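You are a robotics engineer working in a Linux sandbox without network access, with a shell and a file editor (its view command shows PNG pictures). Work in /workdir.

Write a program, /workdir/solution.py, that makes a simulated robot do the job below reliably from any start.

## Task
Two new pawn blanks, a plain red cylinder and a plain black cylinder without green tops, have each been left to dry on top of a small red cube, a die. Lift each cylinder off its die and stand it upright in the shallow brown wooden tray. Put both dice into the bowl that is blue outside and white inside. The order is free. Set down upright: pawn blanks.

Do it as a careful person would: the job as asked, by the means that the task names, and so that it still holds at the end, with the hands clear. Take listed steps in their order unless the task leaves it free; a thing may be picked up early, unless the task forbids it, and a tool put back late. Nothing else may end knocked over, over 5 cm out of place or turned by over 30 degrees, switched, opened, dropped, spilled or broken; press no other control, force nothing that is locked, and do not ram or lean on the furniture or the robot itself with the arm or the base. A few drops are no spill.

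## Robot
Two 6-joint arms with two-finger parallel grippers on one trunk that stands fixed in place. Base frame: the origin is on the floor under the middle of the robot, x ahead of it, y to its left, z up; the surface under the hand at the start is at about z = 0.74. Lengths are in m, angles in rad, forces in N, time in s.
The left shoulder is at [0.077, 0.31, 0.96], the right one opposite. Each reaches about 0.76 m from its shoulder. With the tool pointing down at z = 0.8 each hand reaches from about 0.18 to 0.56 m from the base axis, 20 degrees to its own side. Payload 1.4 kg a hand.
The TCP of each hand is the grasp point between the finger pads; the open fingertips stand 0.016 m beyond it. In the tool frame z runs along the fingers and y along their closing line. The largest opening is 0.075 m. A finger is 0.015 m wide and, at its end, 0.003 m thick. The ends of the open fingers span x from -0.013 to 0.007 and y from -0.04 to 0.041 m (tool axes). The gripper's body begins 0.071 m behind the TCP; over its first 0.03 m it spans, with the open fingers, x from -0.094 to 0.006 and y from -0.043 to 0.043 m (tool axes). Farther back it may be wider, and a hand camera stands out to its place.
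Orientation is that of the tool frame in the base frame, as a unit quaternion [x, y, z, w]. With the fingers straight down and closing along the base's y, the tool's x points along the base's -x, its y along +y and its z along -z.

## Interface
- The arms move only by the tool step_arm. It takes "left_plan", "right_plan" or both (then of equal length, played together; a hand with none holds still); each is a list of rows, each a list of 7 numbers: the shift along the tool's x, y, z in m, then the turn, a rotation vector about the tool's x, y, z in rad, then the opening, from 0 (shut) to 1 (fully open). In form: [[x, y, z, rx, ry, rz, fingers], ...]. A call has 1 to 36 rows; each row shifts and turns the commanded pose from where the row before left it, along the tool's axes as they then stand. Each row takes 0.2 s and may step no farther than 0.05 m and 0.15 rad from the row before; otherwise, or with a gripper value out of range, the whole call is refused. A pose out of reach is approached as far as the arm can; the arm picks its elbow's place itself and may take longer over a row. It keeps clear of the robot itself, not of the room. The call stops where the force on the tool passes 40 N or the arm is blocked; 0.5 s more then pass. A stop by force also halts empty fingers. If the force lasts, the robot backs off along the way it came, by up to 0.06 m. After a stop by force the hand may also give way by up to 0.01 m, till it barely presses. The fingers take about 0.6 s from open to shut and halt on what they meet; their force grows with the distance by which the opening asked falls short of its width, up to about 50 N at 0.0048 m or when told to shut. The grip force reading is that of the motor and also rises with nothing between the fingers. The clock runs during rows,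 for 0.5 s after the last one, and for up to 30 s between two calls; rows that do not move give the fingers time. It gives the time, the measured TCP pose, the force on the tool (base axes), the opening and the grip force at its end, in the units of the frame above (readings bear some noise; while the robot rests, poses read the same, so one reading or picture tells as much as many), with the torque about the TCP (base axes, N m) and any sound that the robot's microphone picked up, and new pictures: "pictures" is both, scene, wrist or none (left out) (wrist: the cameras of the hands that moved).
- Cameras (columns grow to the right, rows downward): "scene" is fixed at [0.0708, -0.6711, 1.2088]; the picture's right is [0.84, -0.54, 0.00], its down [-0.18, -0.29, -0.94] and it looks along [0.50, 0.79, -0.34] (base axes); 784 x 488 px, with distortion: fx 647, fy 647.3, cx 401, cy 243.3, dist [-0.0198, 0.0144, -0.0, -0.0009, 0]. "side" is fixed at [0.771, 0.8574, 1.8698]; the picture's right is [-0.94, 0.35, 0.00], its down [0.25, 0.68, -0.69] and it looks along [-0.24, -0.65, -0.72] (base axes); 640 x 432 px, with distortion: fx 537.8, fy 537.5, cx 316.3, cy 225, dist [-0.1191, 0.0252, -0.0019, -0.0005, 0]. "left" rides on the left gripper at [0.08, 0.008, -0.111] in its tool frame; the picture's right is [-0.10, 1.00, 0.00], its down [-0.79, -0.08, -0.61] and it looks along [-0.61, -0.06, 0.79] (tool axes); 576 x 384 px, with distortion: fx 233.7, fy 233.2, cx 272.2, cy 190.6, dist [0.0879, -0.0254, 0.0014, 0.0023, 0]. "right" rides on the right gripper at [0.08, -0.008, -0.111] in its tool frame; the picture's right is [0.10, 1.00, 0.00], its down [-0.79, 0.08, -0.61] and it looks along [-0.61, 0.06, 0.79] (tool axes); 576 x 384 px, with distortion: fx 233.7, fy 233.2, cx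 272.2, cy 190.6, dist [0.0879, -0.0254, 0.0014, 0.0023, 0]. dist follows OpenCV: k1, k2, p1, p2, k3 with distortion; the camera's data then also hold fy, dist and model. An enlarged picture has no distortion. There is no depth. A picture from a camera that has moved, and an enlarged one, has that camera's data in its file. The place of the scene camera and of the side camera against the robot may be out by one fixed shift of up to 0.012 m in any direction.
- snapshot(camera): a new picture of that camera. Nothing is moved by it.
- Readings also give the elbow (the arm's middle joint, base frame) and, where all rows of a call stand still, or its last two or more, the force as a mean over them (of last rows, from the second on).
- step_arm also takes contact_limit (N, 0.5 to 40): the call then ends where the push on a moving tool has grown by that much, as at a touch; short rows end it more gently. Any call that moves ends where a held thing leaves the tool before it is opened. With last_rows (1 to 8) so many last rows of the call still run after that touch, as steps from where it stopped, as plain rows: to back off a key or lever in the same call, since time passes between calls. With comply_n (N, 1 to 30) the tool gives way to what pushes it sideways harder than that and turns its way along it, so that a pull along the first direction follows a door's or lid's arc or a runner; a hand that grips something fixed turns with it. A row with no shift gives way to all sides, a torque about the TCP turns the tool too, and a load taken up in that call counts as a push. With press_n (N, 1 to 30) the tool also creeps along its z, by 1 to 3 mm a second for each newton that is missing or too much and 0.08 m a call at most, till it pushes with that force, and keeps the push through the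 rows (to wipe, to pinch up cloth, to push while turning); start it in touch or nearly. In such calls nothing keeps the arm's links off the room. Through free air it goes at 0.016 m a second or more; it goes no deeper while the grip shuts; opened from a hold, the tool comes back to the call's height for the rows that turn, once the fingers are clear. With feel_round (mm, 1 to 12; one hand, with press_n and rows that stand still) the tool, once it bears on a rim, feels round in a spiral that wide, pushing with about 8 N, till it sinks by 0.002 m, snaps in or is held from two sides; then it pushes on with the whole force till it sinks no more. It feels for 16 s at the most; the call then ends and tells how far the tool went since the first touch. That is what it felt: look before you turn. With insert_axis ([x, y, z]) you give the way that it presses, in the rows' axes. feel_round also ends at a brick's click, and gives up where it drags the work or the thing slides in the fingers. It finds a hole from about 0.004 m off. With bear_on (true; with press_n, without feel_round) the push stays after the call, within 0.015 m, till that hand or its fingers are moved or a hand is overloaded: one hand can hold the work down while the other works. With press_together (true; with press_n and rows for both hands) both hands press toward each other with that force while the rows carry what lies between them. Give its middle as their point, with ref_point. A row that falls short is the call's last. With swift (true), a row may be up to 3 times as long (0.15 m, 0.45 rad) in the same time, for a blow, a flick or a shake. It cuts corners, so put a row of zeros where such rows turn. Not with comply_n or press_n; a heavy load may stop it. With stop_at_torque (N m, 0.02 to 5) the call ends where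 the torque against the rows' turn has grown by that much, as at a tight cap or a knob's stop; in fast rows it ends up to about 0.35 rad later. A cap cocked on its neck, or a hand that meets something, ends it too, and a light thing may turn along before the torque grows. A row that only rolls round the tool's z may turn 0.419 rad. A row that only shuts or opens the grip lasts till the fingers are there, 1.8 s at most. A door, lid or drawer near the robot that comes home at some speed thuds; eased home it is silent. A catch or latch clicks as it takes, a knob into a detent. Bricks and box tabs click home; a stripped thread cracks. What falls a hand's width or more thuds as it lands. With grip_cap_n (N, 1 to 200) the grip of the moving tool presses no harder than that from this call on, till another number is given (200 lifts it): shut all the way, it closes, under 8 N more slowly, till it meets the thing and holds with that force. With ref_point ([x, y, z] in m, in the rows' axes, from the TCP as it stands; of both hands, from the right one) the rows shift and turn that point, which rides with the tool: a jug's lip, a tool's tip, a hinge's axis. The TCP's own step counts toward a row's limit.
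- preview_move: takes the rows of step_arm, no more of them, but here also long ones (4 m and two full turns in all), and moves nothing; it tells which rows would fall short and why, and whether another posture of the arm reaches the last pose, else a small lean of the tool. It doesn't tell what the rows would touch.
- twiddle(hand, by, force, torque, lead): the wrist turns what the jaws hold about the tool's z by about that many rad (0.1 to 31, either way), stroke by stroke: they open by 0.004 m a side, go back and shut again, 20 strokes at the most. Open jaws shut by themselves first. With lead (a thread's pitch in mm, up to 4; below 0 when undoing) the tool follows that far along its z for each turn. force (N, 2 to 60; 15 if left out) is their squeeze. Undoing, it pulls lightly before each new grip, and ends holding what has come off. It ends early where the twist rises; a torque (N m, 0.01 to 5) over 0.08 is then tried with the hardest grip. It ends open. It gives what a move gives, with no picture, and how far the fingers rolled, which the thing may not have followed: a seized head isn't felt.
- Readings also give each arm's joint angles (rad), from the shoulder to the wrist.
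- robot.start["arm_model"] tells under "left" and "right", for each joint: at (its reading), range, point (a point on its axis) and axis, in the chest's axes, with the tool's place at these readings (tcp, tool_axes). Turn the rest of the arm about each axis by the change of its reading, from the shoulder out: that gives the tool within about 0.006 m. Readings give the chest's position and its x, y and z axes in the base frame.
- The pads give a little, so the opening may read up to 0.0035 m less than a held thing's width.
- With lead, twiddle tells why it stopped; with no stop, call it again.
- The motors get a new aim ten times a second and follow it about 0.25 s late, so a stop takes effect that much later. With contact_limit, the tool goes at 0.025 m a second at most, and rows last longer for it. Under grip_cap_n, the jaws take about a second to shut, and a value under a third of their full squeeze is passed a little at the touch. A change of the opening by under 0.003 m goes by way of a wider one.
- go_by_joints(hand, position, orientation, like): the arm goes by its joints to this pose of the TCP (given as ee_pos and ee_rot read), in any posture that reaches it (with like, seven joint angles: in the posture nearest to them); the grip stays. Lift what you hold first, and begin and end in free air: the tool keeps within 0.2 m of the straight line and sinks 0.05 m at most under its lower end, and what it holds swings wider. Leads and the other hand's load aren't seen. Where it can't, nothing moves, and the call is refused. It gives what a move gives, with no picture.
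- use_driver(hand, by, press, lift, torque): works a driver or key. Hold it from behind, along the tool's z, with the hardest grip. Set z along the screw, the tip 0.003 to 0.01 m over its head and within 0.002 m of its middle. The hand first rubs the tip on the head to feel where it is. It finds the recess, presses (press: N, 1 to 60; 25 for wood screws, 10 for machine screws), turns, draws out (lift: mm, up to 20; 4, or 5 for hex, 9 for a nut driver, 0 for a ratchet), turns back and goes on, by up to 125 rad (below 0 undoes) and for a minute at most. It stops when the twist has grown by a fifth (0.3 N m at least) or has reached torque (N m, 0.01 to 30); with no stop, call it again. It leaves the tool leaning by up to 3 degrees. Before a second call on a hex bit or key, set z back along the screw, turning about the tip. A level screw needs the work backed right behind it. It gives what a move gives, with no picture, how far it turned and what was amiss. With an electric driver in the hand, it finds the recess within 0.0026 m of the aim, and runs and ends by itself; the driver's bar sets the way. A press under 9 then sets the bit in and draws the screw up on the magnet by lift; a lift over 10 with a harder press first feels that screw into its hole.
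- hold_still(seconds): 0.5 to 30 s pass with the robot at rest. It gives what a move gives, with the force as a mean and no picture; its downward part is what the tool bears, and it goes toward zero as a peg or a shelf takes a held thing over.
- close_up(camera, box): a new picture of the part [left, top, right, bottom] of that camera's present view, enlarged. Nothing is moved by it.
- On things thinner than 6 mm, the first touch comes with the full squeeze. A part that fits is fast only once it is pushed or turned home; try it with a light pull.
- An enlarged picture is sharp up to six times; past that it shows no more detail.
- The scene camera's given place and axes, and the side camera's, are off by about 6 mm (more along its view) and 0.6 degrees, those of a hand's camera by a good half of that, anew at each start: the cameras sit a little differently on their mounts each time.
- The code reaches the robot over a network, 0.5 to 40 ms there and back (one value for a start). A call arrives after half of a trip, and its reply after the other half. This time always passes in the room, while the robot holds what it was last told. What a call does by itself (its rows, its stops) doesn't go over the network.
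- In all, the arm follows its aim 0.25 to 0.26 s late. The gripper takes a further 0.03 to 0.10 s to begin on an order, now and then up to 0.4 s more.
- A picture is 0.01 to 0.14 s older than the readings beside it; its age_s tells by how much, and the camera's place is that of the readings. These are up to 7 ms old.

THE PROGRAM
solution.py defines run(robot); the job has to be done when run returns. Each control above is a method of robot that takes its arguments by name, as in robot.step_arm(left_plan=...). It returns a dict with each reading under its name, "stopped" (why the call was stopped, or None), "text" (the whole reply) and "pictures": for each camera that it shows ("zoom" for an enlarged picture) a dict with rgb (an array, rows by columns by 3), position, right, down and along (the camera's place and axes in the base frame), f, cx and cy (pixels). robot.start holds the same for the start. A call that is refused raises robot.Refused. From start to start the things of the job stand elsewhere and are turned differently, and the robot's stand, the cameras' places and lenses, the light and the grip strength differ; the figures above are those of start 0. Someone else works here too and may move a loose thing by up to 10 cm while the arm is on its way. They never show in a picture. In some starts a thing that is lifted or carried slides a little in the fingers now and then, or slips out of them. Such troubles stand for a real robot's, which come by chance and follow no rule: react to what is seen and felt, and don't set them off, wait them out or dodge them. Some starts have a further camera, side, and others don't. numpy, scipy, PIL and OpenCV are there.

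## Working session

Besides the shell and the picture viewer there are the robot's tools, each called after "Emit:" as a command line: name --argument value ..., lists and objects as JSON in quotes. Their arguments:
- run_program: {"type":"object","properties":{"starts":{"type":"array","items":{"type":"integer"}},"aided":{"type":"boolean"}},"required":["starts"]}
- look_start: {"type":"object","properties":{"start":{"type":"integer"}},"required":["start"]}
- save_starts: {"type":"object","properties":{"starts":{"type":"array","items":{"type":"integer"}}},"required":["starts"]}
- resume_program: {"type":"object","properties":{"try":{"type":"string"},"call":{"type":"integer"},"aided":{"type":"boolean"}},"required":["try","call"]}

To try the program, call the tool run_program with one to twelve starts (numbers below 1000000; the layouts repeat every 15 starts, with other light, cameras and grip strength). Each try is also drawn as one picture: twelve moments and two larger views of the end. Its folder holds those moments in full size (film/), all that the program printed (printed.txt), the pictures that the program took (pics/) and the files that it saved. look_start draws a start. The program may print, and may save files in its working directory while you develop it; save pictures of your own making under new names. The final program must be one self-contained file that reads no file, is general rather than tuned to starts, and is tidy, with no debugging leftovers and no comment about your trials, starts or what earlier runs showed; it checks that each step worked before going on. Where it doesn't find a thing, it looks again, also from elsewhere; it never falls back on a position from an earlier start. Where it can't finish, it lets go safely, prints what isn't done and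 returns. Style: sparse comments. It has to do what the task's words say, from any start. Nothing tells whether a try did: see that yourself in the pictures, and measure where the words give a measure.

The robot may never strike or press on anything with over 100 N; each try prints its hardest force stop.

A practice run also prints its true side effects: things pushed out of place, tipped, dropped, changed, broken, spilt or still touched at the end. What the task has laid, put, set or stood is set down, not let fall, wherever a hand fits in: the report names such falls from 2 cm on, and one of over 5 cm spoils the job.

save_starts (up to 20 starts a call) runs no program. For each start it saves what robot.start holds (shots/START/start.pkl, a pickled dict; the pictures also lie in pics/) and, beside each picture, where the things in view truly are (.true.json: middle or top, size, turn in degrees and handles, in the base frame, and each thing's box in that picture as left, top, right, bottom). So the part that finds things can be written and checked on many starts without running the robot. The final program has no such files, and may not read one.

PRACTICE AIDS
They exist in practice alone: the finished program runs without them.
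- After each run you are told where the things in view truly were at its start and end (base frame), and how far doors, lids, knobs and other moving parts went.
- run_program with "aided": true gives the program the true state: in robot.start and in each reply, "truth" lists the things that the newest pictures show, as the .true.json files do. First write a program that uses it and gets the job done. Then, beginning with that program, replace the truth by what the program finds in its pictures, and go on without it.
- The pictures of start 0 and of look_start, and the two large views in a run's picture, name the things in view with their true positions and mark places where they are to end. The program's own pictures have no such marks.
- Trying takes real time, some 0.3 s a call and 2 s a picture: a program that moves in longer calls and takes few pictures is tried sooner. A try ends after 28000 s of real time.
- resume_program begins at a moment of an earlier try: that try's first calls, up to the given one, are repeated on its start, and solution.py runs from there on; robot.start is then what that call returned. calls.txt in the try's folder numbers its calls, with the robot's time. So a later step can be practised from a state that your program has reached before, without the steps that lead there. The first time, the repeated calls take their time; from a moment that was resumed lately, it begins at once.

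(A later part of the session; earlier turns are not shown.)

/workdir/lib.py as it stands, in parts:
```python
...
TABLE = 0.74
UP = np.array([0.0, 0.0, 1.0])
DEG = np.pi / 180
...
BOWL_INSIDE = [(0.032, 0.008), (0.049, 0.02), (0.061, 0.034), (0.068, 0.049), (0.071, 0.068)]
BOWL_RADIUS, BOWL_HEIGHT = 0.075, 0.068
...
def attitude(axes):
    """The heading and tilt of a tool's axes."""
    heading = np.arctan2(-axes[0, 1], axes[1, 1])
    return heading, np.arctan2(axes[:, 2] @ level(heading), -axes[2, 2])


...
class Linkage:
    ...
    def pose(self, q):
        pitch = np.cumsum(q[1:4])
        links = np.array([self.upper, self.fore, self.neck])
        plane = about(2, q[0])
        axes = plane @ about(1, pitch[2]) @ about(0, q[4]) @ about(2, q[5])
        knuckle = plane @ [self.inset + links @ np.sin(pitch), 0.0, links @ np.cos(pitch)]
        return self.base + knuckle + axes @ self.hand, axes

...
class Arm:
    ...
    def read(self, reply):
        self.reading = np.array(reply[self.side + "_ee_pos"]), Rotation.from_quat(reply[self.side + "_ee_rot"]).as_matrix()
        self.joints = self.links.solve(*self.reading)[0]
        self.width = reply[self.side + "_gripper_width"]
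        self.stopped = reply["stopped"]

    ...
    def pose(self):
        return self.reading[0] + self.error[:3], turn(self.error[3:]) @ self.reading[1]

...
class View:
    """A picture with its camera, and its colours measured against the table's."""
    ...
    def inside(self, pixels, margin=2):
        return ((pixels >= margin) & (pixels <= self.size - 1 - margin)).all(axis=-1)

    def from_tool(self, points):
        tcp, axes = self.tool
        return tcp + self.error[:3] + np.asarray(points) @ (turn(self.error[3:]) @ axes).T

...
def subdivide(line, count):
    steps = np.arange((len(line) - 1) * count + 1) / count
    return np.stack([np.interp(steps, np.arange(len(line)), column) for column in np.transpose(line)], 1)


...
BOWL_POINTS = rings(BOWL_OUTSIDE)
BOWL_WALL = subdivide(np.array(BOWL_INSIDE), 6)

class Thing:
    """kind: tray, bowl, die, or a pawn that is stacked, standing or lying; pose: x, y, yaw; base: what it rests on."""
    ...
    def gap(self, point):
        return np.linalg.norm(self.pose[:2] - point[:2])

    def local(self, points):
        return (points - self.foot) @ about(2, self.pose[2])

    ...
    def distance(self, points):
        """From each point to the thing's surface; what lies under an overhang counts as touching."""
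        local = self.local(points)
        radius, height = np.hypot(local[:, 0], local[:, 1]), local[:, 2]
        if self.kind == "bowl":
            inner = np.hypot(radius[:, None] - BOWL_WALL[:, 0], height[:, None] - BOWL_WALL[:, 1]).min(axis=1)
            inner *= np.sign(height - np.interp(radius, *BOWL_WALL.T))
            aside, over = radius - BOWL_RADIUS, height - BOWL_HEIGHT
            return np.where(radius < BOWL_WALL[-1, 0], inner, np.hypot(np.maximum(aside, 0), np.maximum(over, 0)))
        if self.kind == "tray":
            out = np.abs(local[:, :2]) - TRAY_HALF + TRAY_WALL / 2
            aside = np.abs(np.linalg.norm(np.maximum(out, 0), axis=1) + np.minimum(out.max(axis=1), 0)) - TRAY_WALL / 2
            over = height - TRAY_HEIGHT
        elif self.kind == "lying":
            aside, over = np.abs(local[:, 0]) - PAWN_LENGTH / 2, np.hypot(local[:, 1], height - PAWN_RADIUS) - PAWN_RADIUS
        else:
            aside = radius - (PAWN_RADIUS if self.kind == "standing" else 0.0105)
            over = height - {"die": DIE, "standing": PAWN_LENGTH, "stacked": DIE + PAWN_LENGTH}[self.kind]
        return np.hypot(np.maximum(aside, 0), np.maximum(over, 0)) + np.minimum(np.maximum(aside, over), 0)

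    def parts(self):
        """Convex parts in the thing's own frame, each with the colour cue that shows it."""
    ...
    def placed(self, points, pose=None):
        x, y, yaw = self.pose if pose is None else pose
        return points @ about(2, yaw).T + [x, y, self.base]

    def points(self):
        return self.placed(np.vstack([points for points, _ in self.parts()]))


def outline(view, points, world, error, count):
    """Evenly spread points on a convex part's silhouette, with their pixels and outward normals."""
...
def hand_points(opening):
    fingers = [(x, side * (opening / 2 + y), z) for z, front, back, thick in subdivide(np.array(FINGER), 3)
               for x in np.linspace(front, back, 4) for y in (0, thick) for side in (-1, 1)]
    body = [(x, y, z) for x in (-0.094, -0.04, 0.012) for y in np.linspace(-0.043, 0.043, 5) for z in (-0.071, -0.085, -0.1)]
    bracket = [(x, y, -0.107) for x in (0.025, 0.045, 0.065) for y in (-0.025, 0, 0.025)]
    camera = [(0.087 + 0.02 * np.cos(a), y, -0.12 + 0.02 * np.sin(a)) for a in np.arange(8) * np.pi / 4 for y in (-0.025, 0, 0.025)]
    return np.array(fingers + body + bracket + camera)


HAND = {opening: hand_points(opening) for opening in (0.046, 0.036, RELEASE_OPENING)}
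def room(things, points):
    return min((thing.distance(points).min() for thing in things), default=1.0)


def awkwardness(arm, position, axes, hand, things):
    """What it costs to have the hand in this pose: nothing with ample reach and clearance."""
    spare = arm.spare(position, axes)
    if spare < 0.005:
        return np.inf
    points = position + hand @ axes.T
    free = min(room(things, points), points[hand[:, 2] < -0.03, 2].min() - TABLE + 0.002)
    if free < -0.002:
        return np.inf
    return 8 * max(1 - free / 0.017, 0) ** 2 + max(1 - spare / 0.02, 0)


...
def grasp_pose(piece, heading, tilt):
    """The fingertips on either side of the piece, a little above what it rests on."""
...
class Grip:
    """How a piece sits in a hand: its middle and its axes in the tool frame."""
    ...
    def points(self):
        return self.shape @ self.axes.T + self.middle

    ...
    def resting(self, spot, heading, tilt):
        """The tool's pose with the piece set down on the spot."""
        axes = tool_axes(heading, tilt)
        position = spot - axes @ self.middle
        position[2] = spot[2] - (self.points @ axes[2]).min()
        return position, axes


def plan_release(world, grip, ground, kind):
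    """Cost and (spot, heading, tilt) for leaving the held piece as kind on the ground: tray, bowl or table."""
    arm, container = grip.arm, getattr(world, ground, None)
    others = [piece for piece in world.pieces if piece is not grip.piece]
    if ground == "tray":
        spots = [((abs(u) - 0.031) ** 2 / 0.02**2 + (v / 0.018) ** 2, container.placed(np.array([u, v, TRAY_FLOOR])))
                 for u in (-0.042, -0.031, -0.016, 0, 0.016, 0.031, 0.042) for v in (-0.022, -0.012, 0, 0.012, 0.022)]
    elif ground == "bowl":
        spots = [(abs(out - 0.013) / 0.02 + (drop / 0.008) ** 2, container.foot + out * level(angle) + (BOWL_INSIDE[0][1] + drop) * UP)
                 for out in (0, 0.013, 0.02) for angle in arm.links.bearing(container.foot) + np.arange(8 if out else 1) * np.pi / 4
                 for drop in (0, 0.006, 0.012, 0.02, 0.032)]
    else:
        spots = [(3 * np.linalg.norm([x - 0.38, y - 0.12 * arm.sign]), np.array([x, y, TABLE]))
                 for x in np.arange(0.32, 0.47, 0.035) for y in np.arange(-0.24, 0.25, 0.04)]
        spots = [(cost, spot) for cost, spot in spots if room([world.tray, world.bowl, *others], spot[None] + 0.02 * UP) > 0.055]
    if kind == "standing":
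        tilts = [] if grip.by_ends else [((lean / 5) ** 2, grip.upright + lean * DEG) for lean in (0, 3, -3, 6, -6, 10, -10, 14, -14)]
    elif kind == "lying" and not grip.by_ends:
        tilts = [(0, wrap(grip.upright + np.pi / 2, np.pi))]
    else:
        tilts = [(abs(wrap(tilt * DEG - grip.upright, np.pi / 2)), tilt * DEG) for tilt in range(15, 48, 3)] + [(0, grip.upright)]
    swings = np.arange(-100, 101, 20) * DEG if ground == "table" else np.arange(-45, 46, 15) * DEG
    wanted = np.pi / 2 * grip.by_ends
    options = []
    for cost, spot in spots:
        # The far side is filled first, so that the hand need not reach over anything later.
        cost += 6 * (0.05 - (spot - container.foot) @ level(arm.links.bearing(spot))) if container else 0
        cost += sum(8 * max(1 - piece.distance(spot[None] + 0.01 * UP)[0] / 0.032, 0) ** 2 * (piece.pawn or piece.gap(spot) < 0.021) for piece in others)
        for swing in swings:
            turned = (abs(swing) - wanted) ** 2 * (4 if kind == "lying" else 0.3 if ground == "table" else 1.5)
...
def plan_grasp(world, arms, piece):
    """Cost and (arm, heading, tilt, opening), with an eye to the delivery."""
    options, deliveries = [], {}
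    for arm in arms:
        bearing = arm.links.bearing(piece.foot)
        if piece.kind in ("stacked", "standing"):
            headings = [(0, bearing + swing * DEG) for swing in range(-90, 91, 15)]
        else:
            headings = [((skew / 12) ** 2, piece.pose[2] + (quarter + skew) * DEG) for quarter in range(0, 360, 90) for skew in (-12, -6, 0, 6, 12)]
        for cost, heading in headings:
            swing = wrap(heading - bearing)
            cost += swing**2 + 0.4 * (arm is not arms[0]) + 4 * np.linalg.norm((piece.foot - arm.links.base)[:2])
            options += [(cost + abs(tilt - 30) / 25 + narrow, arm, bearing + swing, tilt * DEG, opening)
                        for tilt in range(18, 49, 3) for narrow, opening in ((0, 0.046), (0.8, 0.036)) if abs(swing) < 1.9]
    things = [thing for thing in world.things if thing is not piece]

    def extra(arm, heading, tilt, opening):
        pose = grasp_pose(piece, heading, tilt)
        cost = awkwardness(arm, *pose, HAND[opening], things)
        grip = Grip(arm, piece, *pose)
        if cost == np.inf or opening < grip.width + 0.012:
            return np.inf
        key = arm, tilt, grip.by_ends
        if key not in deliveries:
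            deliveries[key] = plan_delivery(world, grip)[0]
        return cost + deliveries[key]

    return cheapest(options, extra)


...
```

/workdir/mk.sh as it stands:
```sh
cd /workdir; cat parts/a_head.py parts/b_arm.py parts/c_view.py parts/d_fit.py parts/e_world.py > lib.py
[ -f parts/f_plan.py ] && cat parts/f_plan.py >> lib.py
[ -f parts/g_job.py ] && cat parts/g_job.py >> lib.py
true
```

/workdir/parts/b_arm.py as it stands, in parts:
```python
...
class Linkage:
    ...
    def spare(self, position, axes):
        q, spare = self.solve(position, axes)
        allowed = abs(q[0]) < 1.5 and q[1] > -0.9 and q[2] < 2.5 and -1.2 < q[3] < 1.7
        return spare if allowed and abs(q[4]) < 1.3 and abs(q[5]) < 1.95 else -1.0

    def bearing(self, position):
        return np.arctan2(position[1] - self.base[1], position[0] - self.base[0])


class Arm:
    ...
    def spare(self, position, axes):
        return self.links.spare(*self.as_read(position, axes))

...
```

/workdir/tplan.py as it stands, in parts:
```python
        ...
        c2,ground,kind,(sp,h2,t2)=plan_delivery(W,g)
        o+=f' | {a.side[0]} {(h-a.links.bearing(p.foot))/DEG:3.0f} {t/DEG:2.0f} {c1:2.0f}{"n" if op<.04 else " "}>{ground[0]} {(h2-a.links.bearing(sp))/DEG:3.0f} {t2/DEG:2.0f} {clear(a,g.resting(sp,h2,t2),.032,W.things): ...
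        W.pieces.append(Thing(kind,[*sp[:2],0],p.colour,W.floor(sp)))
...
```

```bash
cd /workdir && python3 - <<'E'
p='parts/f_plan.py';s=open(p).read()
s=s.replace("for x in (-0.094, -0.04, 0.012) for y","for x in (-0.094, -0.04, 0.007) for y")
s=s.replace('''    free = min(room(things, points), points[hand[:, 2] < -0.03, 2].min() - TABLE + 0.002)
    if free < -0.002:
        return np.inf
    return 8 * max(1 - free / 0.017, 0) ** 2 + max(1 - spare / 0.02, 0)''','''    free = room([thing for thing in things if thing.gap(position) < 0.26], points)
    free = min(free, points[hand[:, 2] < -0.03, 2].min() - TABLE + 0.002)
    if free < -0.002:
        return np.inf
    return 16 * max(1 - free / 0.018, 0) ** 3 + max(1 - spare / 0.02, 0)''')
s=s.replace('''[(abs(out - 0.013) / 0.02 + (drop / 0.008) ** 2, container''','''[(abs(out - 0.013) / 0.02 + drop / 0.002, container''')
s=s.replace("for drop in (0, 0.006, 0.012, 0.02, 0.032)]","for drop in (0, 0.008, 0.016, 0.03)]")
s=s.replace("for tilt in range(15, 48, 3)] + [(0, grip.upright)]","for tilt in range(18, 48, 4)] + [(0, grip.upright)]")
s=s.replace('''    swings = np.arange(-100, 101, 20) * DEG if ground == "table" else np.arange(-45, 46, 15) * DEG''',
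'''    swings = {"table": np.arange(-100, 101, 20), "tray": np.arange(-45, 46, 15), "bowl": np.arange(-25, 26, 25)}[ground] * DEG''')
s=s.replace("cost + abs(tilt - 30) / 25 + narrow","cost + ((tilt - 30) / 14) ** 2 + narrow")
s=s.replace('''        if key not in deliveries:
            deliveries[key] = plan_delivery(world, grip)[0]''','''        if key not in deliveries:
            deliveries[key] = plan_delivery(world, grip)[0] if piece.pawn else 0''')
open(p,'w').write(s)
p='parts/d_fit.py';s=open(p).read()
s=s.replace('''            inner = np.hypot(radius[:, None] - BOWL_WALL[:, 0], height[:, None] - BOWL_WALL[:, 1]).min(axis=1)
            inner *= np.sign(height - np.interp(radius, *BOWL_WALL.T))
            aside, over = radius - BOWL_RADIUS, height - BOWL_HEIGHT
            return np.where(radius < BOWL_WALL[-1, 0], inner, np.hypot(np.maximum(aside, 0), np.maximum(over, 0)))''',
'''            gaps = np.hypot(np.maximum(radius - BOWL_RADIUS, 0), np.maximum(height - BOWL_HEIGHT, 0))
            inner = radius < BOWL_WALL[-1, 0]
            radius, height = radius[inner], height[inner]
            gaps[inner] = np.hypot(radius[:, None] - BOWL_WALL[3:, 0], height[:, None] - BOWL_WALL[3:, 1]).min(axis=1)
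            gaps[inner] *= np.sign(height - np.interp(radius, *BOWL_WALL.T))
            return gaps''')
s=s.replace("subdivide(np.array(BOWL_INSIDE), 6)","subdivide(np.array(BOWL_INSIDE), 5)")
open(p,'w').write(s)
E
sh mk.sh; python3 tplan.py; cat > parts/x_dev.py <<'E'


# ---- development hooks ----
import pickle, time, copy
np.set_printoptions(precision=1, suppress=True, linewidth=200, floatmode="fixed")
LOGF = open("dev.txt", "w")
VIEWS, SHOTS, STATE = [], [], dict(t=0.0, n=0, truth={})
def log(*a):
    print(f"{STATE['n']:3d} {STATE['t']:5.1f}", *a, file=LOGF); LOGF.flush()
def show(t):
    return "-" if not t else f"{t.kind}{'-' + t.colour[0] if t.pawn else ''}({t.pose[0]*1e3:.0f},{t.pose[1]*1e3:.0f},{t.pose[2]/DEG:.0f})q{t.quality:.2f}"
class Spy:
    def __init__(s, robot):
        s.r, s.start, s.Refused = robot, robot.start, robot.Refused
    def __getattr__(s, name):
        def call(**k):
            o = getattr(s.r, name)(**k); STATE["n"] += 1; STATE["t"] = o.get("t", STATE["t"]) or STATE["t"]
            if o.get("truth"): STATE["truth"] = o["truth"]
            if o.get("stopped"): log("STOPPED", o["stopped"], o["text"][:300].replace("\n", " "))
            if name == "step_arm":
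                STATE["last"] = o
                if "ound" in o["text"] or "hud" in o["text"]: log("SOUND", [l for l in o["text"].split("\n") if "ound" in l or "hud" in l])
            return o
        return call
_vinit = View.__init__
def vinit(s, name, picture, arm=None, whole=None):
    _vinit(s, name, picture, arm, whole); s.n = STATE["n"]; s.raw = picture["rgb"]
    J = STATE.get("job")
    VIEWS.append(dict(n=s.n, name=name, cam={k: v for k, v in picture.items() if k != "rgb"}, whole=whole and whole.n, truth=STATE["truth"],
                      arm=arm and {k: copy.deepcopy(getattr(arm, k)) for k in ("reading", "width", "mount", "error", "covariance", "side")},
                      world=J and [dict(vars(t)) for t in J.world.things],
                      grip=J and J.grip and dict(middle=J.grip.middle, axes=J.grip.axes, kind=J.grip.piece.kind, colour=J.grip.piece.colour)))
View.__init__ = vinit
def overlay(view, items, tag):
    im = view.raw.copy()
    for pts, err in items:
        _, px, _ = outline(view, pts, pts, err, 70)
        for u in px:
            if view.inside(u): cv2.circle(im, (int(u[0] + .5), int(u[1] + .5)), 1, (0, 255, 0), -1)
    im = cv2.resize(im, (384, 256), interpolation=cv2.INTER_AREA)
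    cv2.putText(im, f"{view.n} {tag}", (4, 14), 0, .5, (0, 255, 255), 1); SHOTS.append(im)
def items(things): return [(t.placed(p), t.sighting[0]) for t in things if t and t.sighting for p, _ in t.parts()]
def hook(cls, name):
    def deco(f):
        old = getattr(cls, name)
        setattr(cls, name, lambda s, *a, **k: f(old, s, *a, **k))
    return deco
def err(a): return f"d{a.error[:3]*1e3} w{a.error[3:]/DEG}"
@hook(Job, "__init__")
def _(old, s, robot): old(s, robot); STATE["job"] = s
@hook(View, "calibrate")
def _(old, s): old(s); log("mount", s.arm.side, s.arm.calibrated, s.arm.mount * 1e3)
@hook(Job, "scan")
def _(old, s, view, *a):
    r = old(s, view, *a); log("scan", view.n, view.name, *map(show, r), err(view)); overlay(view, items(r), "scan"); return r
@hook(Job, "examine")
def _(old, s, whole, thing):
    v, f = old(s, whole, thing); log(" examine", v.n, show(thing), "->", *map(show, f)); overlay(v, items(f), "examine"); return v, f
@hook(Job, "closer")
def _(old, s, *a):
    STATE["zoom"] = old(s, *a); return STATE["zoom"]
@hook(World, "judge")
def _(old, s, view, thing):
    r = old(s, view, thing); STATE.setdefault("judged", []).append(r); return r
@hook(Job, "refine")
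def _(old, s, piece):
    rel = piece.foot - s.arm.pose[0]; STATE["judged"] = []
    r = old(s, piece); v = STATE["zoom"]
    log(" refine", v.n, r, show(piece), f"q{STATE['judged'][0].quality:.2f}/{len(STATE['judged'])}", "change", (piece.foot - s.arm.pose[0] - rel) * 1e3, err(s.arm))
    overlay(v, [(piece.placed(p), v.error) for p, _ in piece.parts()], "refine"); return r
@hook(Job, "check_grip")
def _(old, s, whole):
    g = s.grip; m, u = g.middle, g.upright
    r = old(s, whole); v = STATE["zoom"]
    log(" in hand", v.n, f"met {r:.2f} w {s.arm.width*1e3:.1f} middle", g.middle * 1e3, "change", (g.middle - m) * 1e3, f"upright {g.upright/DEG:.1f} change {(g.upright-u)/DEG:.1f}")
    overlay(v, [(v.from_tool(g.points), v.error)], "hand"); return r
@hook(Arm, "move")
def _(old, s, *poses, **k):
    try: old(s, *poses, **k)
    finally: log("    move", s.side[0], len(poses), "to", poses[-1][0] * 1e3, np.array(attitude(poses[-1][1])) / DEG, "off", (s.pose[0] - poses[-1][0]) * 1e3, "F", np.array(STATE["last"][s.side + "_wrist_force"]))
@hook(Arm, "fingers")
def _(old, s, *o):
    p = s.pose[0]; old(s, *o); log("    fingers", o[-1], f"w {s.width*1e3:.1f}", "moved", (s.pose[0] - p) * 1e3)
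@hook(Arm, "touch_down")
def _(old, s, position, axes, depth):
    r = old(s, position, axes, depth); log(" touch", r, "rel. expected", (s.pose[0] - position + 0.006 * UP) * 1e3); return r
@hook(Setback, "__init__")
def _(old, s, *a): old(s, *a); log("SETBACK", *a)
_pg, _pd, _run = plan_grasp, plan_delivery, run
def plan_grasp(world, arms, piece):
    t = time.time(); STATE["quiet"] = True; c, p = _pg(world, arms, piece); STATE["quiet"] = False
    log("GRASP", show(piece), f"{c:.1f}", p and (p[0].side, round(p[1] / DEG), round(p[2] / DEG), p[3]), f"{time.time()-t:.1f}s"); return c, p
def plan_delivery(world, grip):
    t = time.time(); r = _pd(world, grip)
    if not STATE.get("quiet"): log("DELIVER", f"{r[0]:.1f}", r[1], r[2], r[3] and (r[3][0] * 1e3, round(r[3][1] / DEG), round(r[3][2] / DEG)), f"{time.time()-t:.1f}s")
    return r
def run(robot):
    try: _run(Spy(robot))
    finally:
        log("END"); pickle.dump(VIEWS, open("views.pkl", "wb"))
        while len(SHOTS) % 20: SHOTS.append(SHOTS[0] * 0)
        for k in range(0, len(SHOTS), 20):
            cv2.imwrite(f"dev{k//20}.png", np.vstack([np.hstack(SHOTS[i:i + 5]) for i in range(k, k + 20, 5)])[..., ::-1])
E
cat lib.py parts/x_dev.py > solution.py; python3 -c "import ast;ast.parse(open('solution.py').read())"
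```

```text
Traceback (most recent call last):
  File "/workdir/tplan.py", line 26, in <module>
    c2,ground,kind,(sp,h2,t2)=plan_delivery(W,g)
                   ^^^^^^^^^^
TypeError: cannot unpack non-iterable NoneType object
```

```bash
cd /workdir && python3 - <<'E'
from tplan import *
W=world(0);p=Thing('die',[.43,.05,0]);a=arms[1]
pose=grasp_pose(p,0,30*DEG);g=Grip(a,p,*pose);W.pieces=[]
for t in (22,30,38):
    sp=W.bowl.foot+[.013,0,.008];P=g.resting(sp,a.links.bearing(sp),t*DEG);pts=P[0]+HAND[.032]@P[1].T;dd=W.bowl.distance(pts);i=dd.argmin();print(t,dd[i],HAND[.032][i],W.bowl.local(pts[i]),a.spare(*P))
print(plan_delivery(W,g))
for s in (0,):
    W=world(s);p=W.pieces[0];print(plan_grasp(W,arms,p))
E
```

```text
22 0.012562999507785893 [-0.006 -0.019  0.017] [ 0.02449559 -0.01684807  0.01672835] -0.0034451983677659115
30 0.012676438698936749 [-0.006 -0.019  0.017] [ 0.02441132 -0.0168675   0.01713397] 0.032018463909685935
38 0.011275849109789468 [ 0.011 -0.039 -0.065] [-0.03356618 -0.05075921  0.0729193 ] 0.06584552474608946
(np.float64(0.33932200282698305), 'bowl', 'die', [array([ 0.63565277, -0.16401547,  0.748     ]), np.float64(0.23164500183848957), np.float64(0.5235987755982987)])
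(np.float64(2.136489787744896), [<lib.Arm object at 0x7fda645f8ec0>, np.float64(-0.5945847240892506), 0.5235987755982988, 0.046])
```

```bash
cd /workdir && sed -i 's/        c2,ground,kind,(sp,h2,t2)=plan_delivery(W,g)/        c2,ground,kind,pl=plan_delivery(W,g)\n        if pl is None: o+=f" | {p.kind} {a.side} NONE";continue\n        sp,h2,t2=pl/' tplan.py && python3 tplan.py
```

```text
 0 | l   0 30 47 >t   0 30 14 d 0 | r   0 36 91 >t   0 36 19 d 0 | r -28 30 82 >b   0 30 15 d 0 | die left NONE 0.3s
 1 | l   0 30 59 >t   0 30 17 d 0 | l   0 30 19 >t   0 30 15 d 0 | l  32 30 56 >b   0 30 15 d 0 | r -38 30 30 >b -25 22  7 d 0 0.4s
 2 | l   0 30 66 >t   0 30 14 d 0 | l   0 30 96 >t  15 30 13 d 0 | l  32 30 74 >b   0 46 10 d30 | l -42 30 76 >b   0 46 10 d30 0.6s
 3 | l   0 36 100 >t   0 36 16 d 0 | l   0 30 45 >t   0 30 16 d 0 | l  34 30 107 >b   0 46 10 d30 | r -28 30 44 >b -25 18 10 d 0 0.9s
 4 | l  15 30 20 >t   0 30 15 d 0 | l   0 30 53 >t -15 30 15 d 0 | die left NONE | r -25 30 59 >b   0 38 13 d 0 0.4s
 5 | l   0 30 48 >t   0 30 17 d 0 | l   0 27 39 >t   0 27 16 d 0 | l  34 30 57 >b   0 38 13 d 0 | r -28 30 47 >b -25 22  8 d 0 0.3s
 6 | l   0 48 109 >t  15 51 13 d 0 | l   0 48 75 >t   0 51 11 d 0 | l  25 30 108 >b   0 46  6 d30 | r -31 30 62 >b -25 42  7 d 0 4.6s
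 7 | l   0 30 17 >t   0 30 14 d 0 | r   0 30 100 >t   0 30 20 d 0 | r -32 30 105 >b   0 30 15 d 0 | l  38 30 22 >b   0 46 10 d30 0.2s
 8 | l   0 33 104 >t   0 33 18 d 0 | l   0 42 71 >t   0 45 17 d 0 | l  28 30 108 >b   0 46  5 d 0 | r -34 30 48 >b -25 22  9 d 0 2.4s
 9 | l   0 36 61 >t   0 36 17 d 0 | l   0 30 86 >t   0 30 17 d 0 | die left NONE | die left NONE 0.7s
10 | l   0 30 43 >t   0 30 15 d 0 | l  30 33 14 >t -15 33 13 d 0 | l  22 30 44 >b   0 30 15 d 0 | l  39 36 17 >b   0 22 12 d 0 1.2s
11 | l   0 33 105 >t   0 33 16 d 0 | l   0 33 17 >t   0 33 14 d 0 | l  38 30 95 >b   0 38 13 d 0 | r -32 30 16 >b -25 22  7 d 0 0.7s
12 | l   0 42 87 >t   0 42 15 d 0 | l   0 33 76 >t   0 33 12 d 0 | die left NONE | r -31 30 68 >b   0 38 13 d 0 2.1s
13 | l   0 30 103 >t  15 30 17 d 0 | l   0 39 75 >t   0 39 15 d 0 | l  28 30 108 >b   0 46  9 d 0 | r -34 30 72 >b   0 22  7 d 0 1.5s
14 | l   0 30 27 >t   0 30 15 d 0 | r   0 33 31 >t   0 33 14 d 0 | r -28 30 33 >b   0 30 15 d 0 | l  34 30 33 >b   0 46 10 d30 0.3s
```

```bash
cd /workdir && python3 - <<'E'
p='parts/f_plan.py';s=open(p).read()
s=s.replace('''    free = room([thing for thing in things if thing.gap(position) < 0.26], points)
    free = min(free, points[hand[:, 2] < -0.03, 2].min() - TABLE + 0.002)
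    if free < -0.002:
        return np.inf
    return 16 * max(1 - free / 0.018, 0) ** 3 + max(1 - spare / 0.02, 0)''','''    gaps = [(points[hand[:, 2] < -0.03, 2].min() - TABLE, 16)]
    gaps += [(thing.distance(points).min(), 4 if thing.kind == "die" else 16) for thing in things if thing.gap(position) < 0.26]
    if min(gaps)[0] < -0.002:
        return np.inf
    return sum(weight * max(1 - gap / 0.02, 0) ** 3 for gap, weight in gaps) + max(1 - spare / 0.02, 0)''')
s=s.replace('''        key = arm, tilt, grip.by_ends
        if key not in deliveries:
            deliveries[key] = plan_delivery(world, grip)[0] if piece.pawn else 0''','''        key = arm, piece.pawn and tilt, grip.by_ends
        if key not in deliveries:
            deliveries[key] = plan_delivery(world, grip)[0]''')
open(p,'w').write(s)
E
sh mk.sh; sed -i 's/{clear(a,g.resting(sp,h2,t2),.032,W.things):2.0f}/{clear(a,g.resting(sp,h2,t2),.032,[W.tray,W.bowl]):2.0f}/' tplan.py; python3 tplan.py; cat lib.py parts/x_dev.py > solution.py
```

```text
 0 | l   0 30 47 >t  15 30 15 d 0 | r   0 36 91 >t   0 36 19 d 0 | r -28 30 82 >b   0 30 15 d 0 | r -43 30 56 >b   0 22 11 d 0 0.6s
 1 | l   0 30 59 >t   0 30 17 d 0 | l   0 30 19 >t -15 30 18 d 0 | l  32 30 56 >b   0 30 15 d 0 | l  48 30 30 >b   0 22 11 d 0 0.7s
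 2 | l   0 30 66 >t -15 30 15 d 0 | l   0 30 96 >t  30 30 16 d 0 | r  39 30 46 >b   0 30 15 d 0 | r -38 30 103 >b   0 18 15 d 0 1.0s
 3 | l   0 36 100 >t  15 36 18 d 0 | l   0 30 45 >t  15 30 18 d 0 | r -43 30 107 >b   0 30 15 d 0 | r -28 30 44 >b   0 18 15 d 0 1.0s
 4 | l  15 30 20 >t   0 30 15 d 0 | l   0 30 53 >t -15 30 15 d 0 | r -40 30 24 >b   0 34 15 d 0 | r -25 30 59 >b   0 30  8 d 8 0.9s
 5 | l   0 30 48 >t   0 30 17 d 0 | l   0 30 41 >t  15 30 18 d 0 | l  34 30 57 >b   0 38 13 d 0 | r -28 30 47 >b -25 18 12 d 0 0.8s
 6 | l   0 48 109 >t   0 51 15 d 0 | l   0 48 75 >t  15 51 11 d 0 | r -44 33 108 >b   0 38 13 d 0 | r -31 30 62 >b   0 30  8 d 8 5.4s
 7 | l   0 30 17 >t -15 30 15 d 0 | r   0 30 100 >t   0 30 20 d 0 | r -32 30 105 >b   0 30 15 d 0 | r -48 30 22 >b   0 18 15 d 0 0.5s
 8 | l   0 33 104 >t   0 33 18 d 0 | l   0 42 71 >t   0 45 17 d 0 | r  43 30 46 >b   0 30 15 d 0 | r -34 30 48 >b   0 18 15 d 0 2.8s
 9 | l   0 36 61 >t   0 36 17 d 0 | l   0 30 86 >t   0 30 17 d 0 | r  37 39 23 >b   0 46  7 d16 | r -36 30 83 >b   0 46 17 d30 1.3s
10 | l   0 30 43 >t -15 30 17 d 0 | l  30 36 17 >t -30 36 15 d 0 | l  22 30 44 >b   0 30 15 d 0 | l  39 36 17 >b   0 18 15 d 0 1.7s
11 | l   0 33 105 >t   0 33 16 d 0 | l   0 33 17 >t -15 33 15 d 0 | l  38 30 95 >b   0 38 13 d 0 | r -32 33 19 >b -25 18 12 d 0 1.4s
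12 | l   0 36 87 >t   0 36 18 d 0 | l   0 42 85 >t -30 42 14 d 0 | r -44 33 95 >b   0 38 13 d 0 | r -31 30 68 >b   0 34  9 d16 4.0s
13 | l   0 30 103 >t  15 30 17 d 0 | l   0 39 75 >t   0 39 15 d 0 | r  43 30 46 >b   0 34 15 d 0 | r -34 30 72 >b   0 26  8 d 0 2.2s
14 | l   0 30 27 >t -15 30 17 d 0 | r   0 33 31 >t -15 33 16 d 0 | r -28 30 33 >b   0 30 15 d 0 | r -43 30 33 >b   0 18 15 d 0 0.6s
```

Emit:
run_program --starts '[0,6,10]' --aided true

```text
start 0: the program ran to its end; ended at 481 s after 451 calls; force stops 0; side effects: none; picture: runs/006_start0/film.png
truly, at the start (base frame, m): pawn blank middle [0.43, 0.05, 0.771], turned -90.0 degrees; piece tray top [0.586, 0.088, 0.745], turned 41.0 degrees; pawn blank middle [0.43, -0.1, 0.771], turned -90.0 degrees; dice middle [0.43, 0.05, 0.748], turned -90.0 degrees; bowl middle [0.623, -0.167, 0.774], turned 15.0 degrees; dice middle [0.43, -0.1, 0.748], turned -90.0 degrees; chess rook middle [0.655, 0.498, 0.795], turned -91.0 degrees; kitchen scale tare button middle [0.559, -0.41, 0.759], slid to -0.0 (shut 0.0, open 0.002); chess pawn middle [0.654, 0.529, 0.793], turned -98.0 degrees
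truly, at the end (base frame, m): pawn blank middle [0.613, 0.107, 0.76], turned -90.0 degrees; piece tray top [0.586, 0.088, 0.745], turned 41.0 degrees; pawn blank middle [0.566, 0.072, 0.76], turned -82.0 degrees; dice middle [0.641, -0.17, 0.772], turned -168.0 degrees; bowl middle [0.623, -0.167, 0.774], turned 15.0 degrees; dice middle [0.643, -0.167, 0.756], turned -78.0 degrees; work light switch middle [0.542, -0.54, 0.769], turned to 10.0 degrees (shut -10.0, open 10.0); chess rook middle [0.655, 0.498, 0.795], turned -91.0 degrees; adapter plug middle [0.62, -0.54, 0.788], turned 90.0 degrees; chess pawn middle [0.654, 0.529, 0.793], turned -98.0 degrees; chess knight middle [0.682, 0.497, 0.798], turned -60.0 degrees; chess pawn middle [0.678, 0.528, 0.793], turned -140.0 degrees
truly, parts that move: kitchen scale tare button slides from 0 (shut) to 2 (open) mm: -0 at the start, -0 to -0 on the way, -0 at the end; work light switch turns from -10 (shut) to 10 (open) degrees: 10 at the start, 10 to 10 on the way, 10 at the end; clock start key slides from 0 (shut) to 2 (open) mm: -0 at the start, -0 to -0 on the way, -0 at the end; clock minutes key slides from 0 (shut) to 2 (open) mm: -0 at the start, -0 to -0 on the way, -0 at the end; clock clear key slides from 0 (shut) to 2 (open) mm: -0 at the start, -0 to -0 on the way, -0 at the end; clock rocker turns from -6 (shut) to 6 (open) degrees: 6 at the start, 6 to 6 on the way, 6 at the end; clock battery lid turns from 0 (shut) to 110 (open) degrees: -0 at the start, -0 to -0 on the way, -0 at the end
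Setback: the die is not where it was
Setback: the die is not where it was set down
Setback: the die is not where it was set down
Setback: the die is not where it was
Setback: the die is not where it was
missing ['die', 'die'] open []

start 6: the program crashed; ended at 496 s after 402 calls; force stops 0; side effects: none; picture: runs/006_start6/film.png
truly, at the start (base frame, m): pawn blank middle [0.48, 0.1, 0.771], turned -90.0 degrees; piece tray top [0.731, 0.132, 0.745], turned 91.0 degrees; pawn blank middle [0.48, -0.05, 0.771], turned -90.0 degrees; dice middle [0.48, 0.1, 0.748], turned -90.0 degrees; bowl middle [0.649, -0.081, 0.774], turned -173.0 degrees; dice middle [0.48, -0.05, 0.748], turned -90.0 degrees; kitchen scale tare button middle [0.609, -0.36, 0.759], slid to -0.0 (shut 0.0, open 0.002)
truly, at the end (base frame, m): pawn blank middle [0.733, 0.18, 0.76], turned -59.0 degrees; piece tray top [0.733, 0.132, 0.745], turned 91.0 degrees; pawn blank middle [0.726, 0.149, 0.76], turned -69.0 degrees; dice middle [0.48, 0.1, 0.748], turned -90.0 degrees; bowl middle [0.649, -0.081, 0.774], turned -173.0 degrees; dice middle [0.48, -0.05, 0.748], turned -90.0 degrees; work light switch middle [0.592, -0.49, 0.769], turned to 10.0 degrees (shut -10.0, open 10.0); kitchen scale tare button middle [0.609, -0.36, 0.759], slid to -0.0 (shut 0.0, open 0.002); adapter plug middle [0.67, -0.49, 0.788], turned 90.0 degrees
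truly, parts that move: kitchen scale tare button slides from 0 (shut) to 2 (open) mm: -0 at the start, -0 to -0 on the way, -0 at the end; work light switch turns from -10 (shut) to 10 (open) degrees: 10 at the start, 10 to 10 on the way, 10 at the end; clock start key slides from 0 (shut) to 2 (open) mm: -0 at the start, -0 to -0 on the way, -0 at the end; clock minutes key slides from 0 (shut) to 2 (open) mm: -0 at the start, -0 to -0 on the way, -0 at the end; clock clear key slides from 0 (shut) to 2 (open) mm: -0 at the start, -0 to -0 on the way, -0 at the end; clock rocker turns from -6 (shut) to 6 (open) degrees: 6 at the start, 6 to 6 on the way, 6 at the end; clock battery lid turns from 0 (shut) to 110 (open) degrees: -0 at the start, -0 to -0 on the way, -0 at the end; top desk pedestal drawer slides from 0 (shut) to 455 (open) mm: 0 at the start, 0 to 0 on the way, 0 at the end
Setback: the left arm stopped short: None
Setback: the black pawn blank is not where it was
Setback: the black pawn blank is not where it was
Setback: the black pawn blank is not where it was set down
Setback: the left arm stopped short: None
Setback: the left arm stopped short: None
Setback: the left arm stopped short: None
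Traceback (most recent call last):
  File "solution.py", line 1358, in run
    try: _run(Spy(robot))
         ~~~~^^^^^^^^^^^^
  File "solution.py", line 1259, in run
    job.park(job.arm)
    ~~~~~~~~^^^^^^^^^
  File "solution.py", line 1014, in park
    arm.move(*path, pace=0.045)
    ~~~~~~~~^^^^^^^^^^^^^^^^^^^
  File "solution.py", line 1306, in <lambda>
    setattr(cls, name, lambda s, *a, **k: f(old, s, *a, **k))
                                          ~^^^^^^^^^^^^^^^^^
  File "solution.py", line 1339, in _
    try: old(s, *poses, **k)
         ~~~^^^^^^^^^^^^^^^^
  File "solution.py", line 210, in move
    self.play(rows)
    ~~~~~~~~~^^^^^^
  File "solution.py", line 185, in play
    raise Setback(f"the {self.side} arm stopped short: {self.stopped}")
<run_path>.Setback: the left arm stopped short: None

start 10: the program ran to its end; ended at 163 s after 174 calls; force stops 0; side effects: none; picture: runs/006_start10/film.png
truly, at the start (base frame, m): pawn blank middle [0.43, 0.15, 0.771], turned -90.0 degrees; piece tray top [0.541, 0.193, 0.745], turned -62.0 degrees; pawn blank middle [0.43, 0.0, 0.771], turned -90.0 degrees; dice middle [0.43, 0.15, 0.748], turned -90.0 degrees; bowl middle [0.537, -0.003, 0.774], turned 6.0 degrees; dice middle [0.43, 0.0, 0.748], turned -90.0 degrees; piece tray middle [0.541, 0.193, 0.751], turned -62.0 degrees
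truly, at the end (base frame, m): pawn blank middle [0.56, 0.163, 0.76], turned -99.0 degrees; piece tray top [0.542, 0.193, 0.745], turned -62.0 degrees; pawn blank middle [0.528, 0.22, 0.76], turned -106.0 degrees; dice middle [0.535, -0.002, 0.756], turned -123.0 degrees; bowl middle [0.537, -0.003, 0.774], turned 6.0 degrees; dice middle [0.554, -0.01, 0.756], turned -123.0 degrees; work light switch middle [0.542, -0.44, 0.769], turned to 10.0 degrees (shut -10.0, open 10.0); kitchen scale tare button middle [0.559, -0.31, 0.759], slid to -0.0 (shut 0.0, open 0.002); adapter plug middle [0.62, -0.44, 0.788], turned 90.0 degrees; chess rook middle [0.655, 0.598, 0.795], turned -91.0 degrees; piece tray middle [0.542, 0.193, 0.751], turned -62.0 degrees
truly, parts that move: work light switch turns from -10 (shut) to 10 (open) degrees: 10 at the start, 10 to 10 on the way, 10 at the end; kitchen scale tare button slides from 0 (shut) to 2 (open) mm: -0 at the start, -0 to -0 on the way, -0 at the end; clock start key slides from 0 (shut) to 2 (open) mm: -0 at the start, -0 to -0 on the way, -0 at the end; clock minutes key slides from 0 (shut) to 2 (open) mm: -0 at the start, -0 to -0 on the way, -0 at the end; clock clear key slides from 0 (shut) to 2 (open) mm: -0 at the start, -0 to -0 on the way, -0 at the end; clock rocker turns from -6 (shut) to 6 (open) degrees: 6 at the start, 6 to 6 on the way, 6 at the end; clock battery lid turns from 0 (shut) to 110 (open) degrees: -0 at the start, -0 to -0 on the way, -0 at the end; top desk pedestal drawer slides from 0 (shut) to 455 (open) mm: 0 at the start, 0 to 0 on the way, 0 at the end
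Setback: the die is not where it was set down
missing ['die'] open []
```

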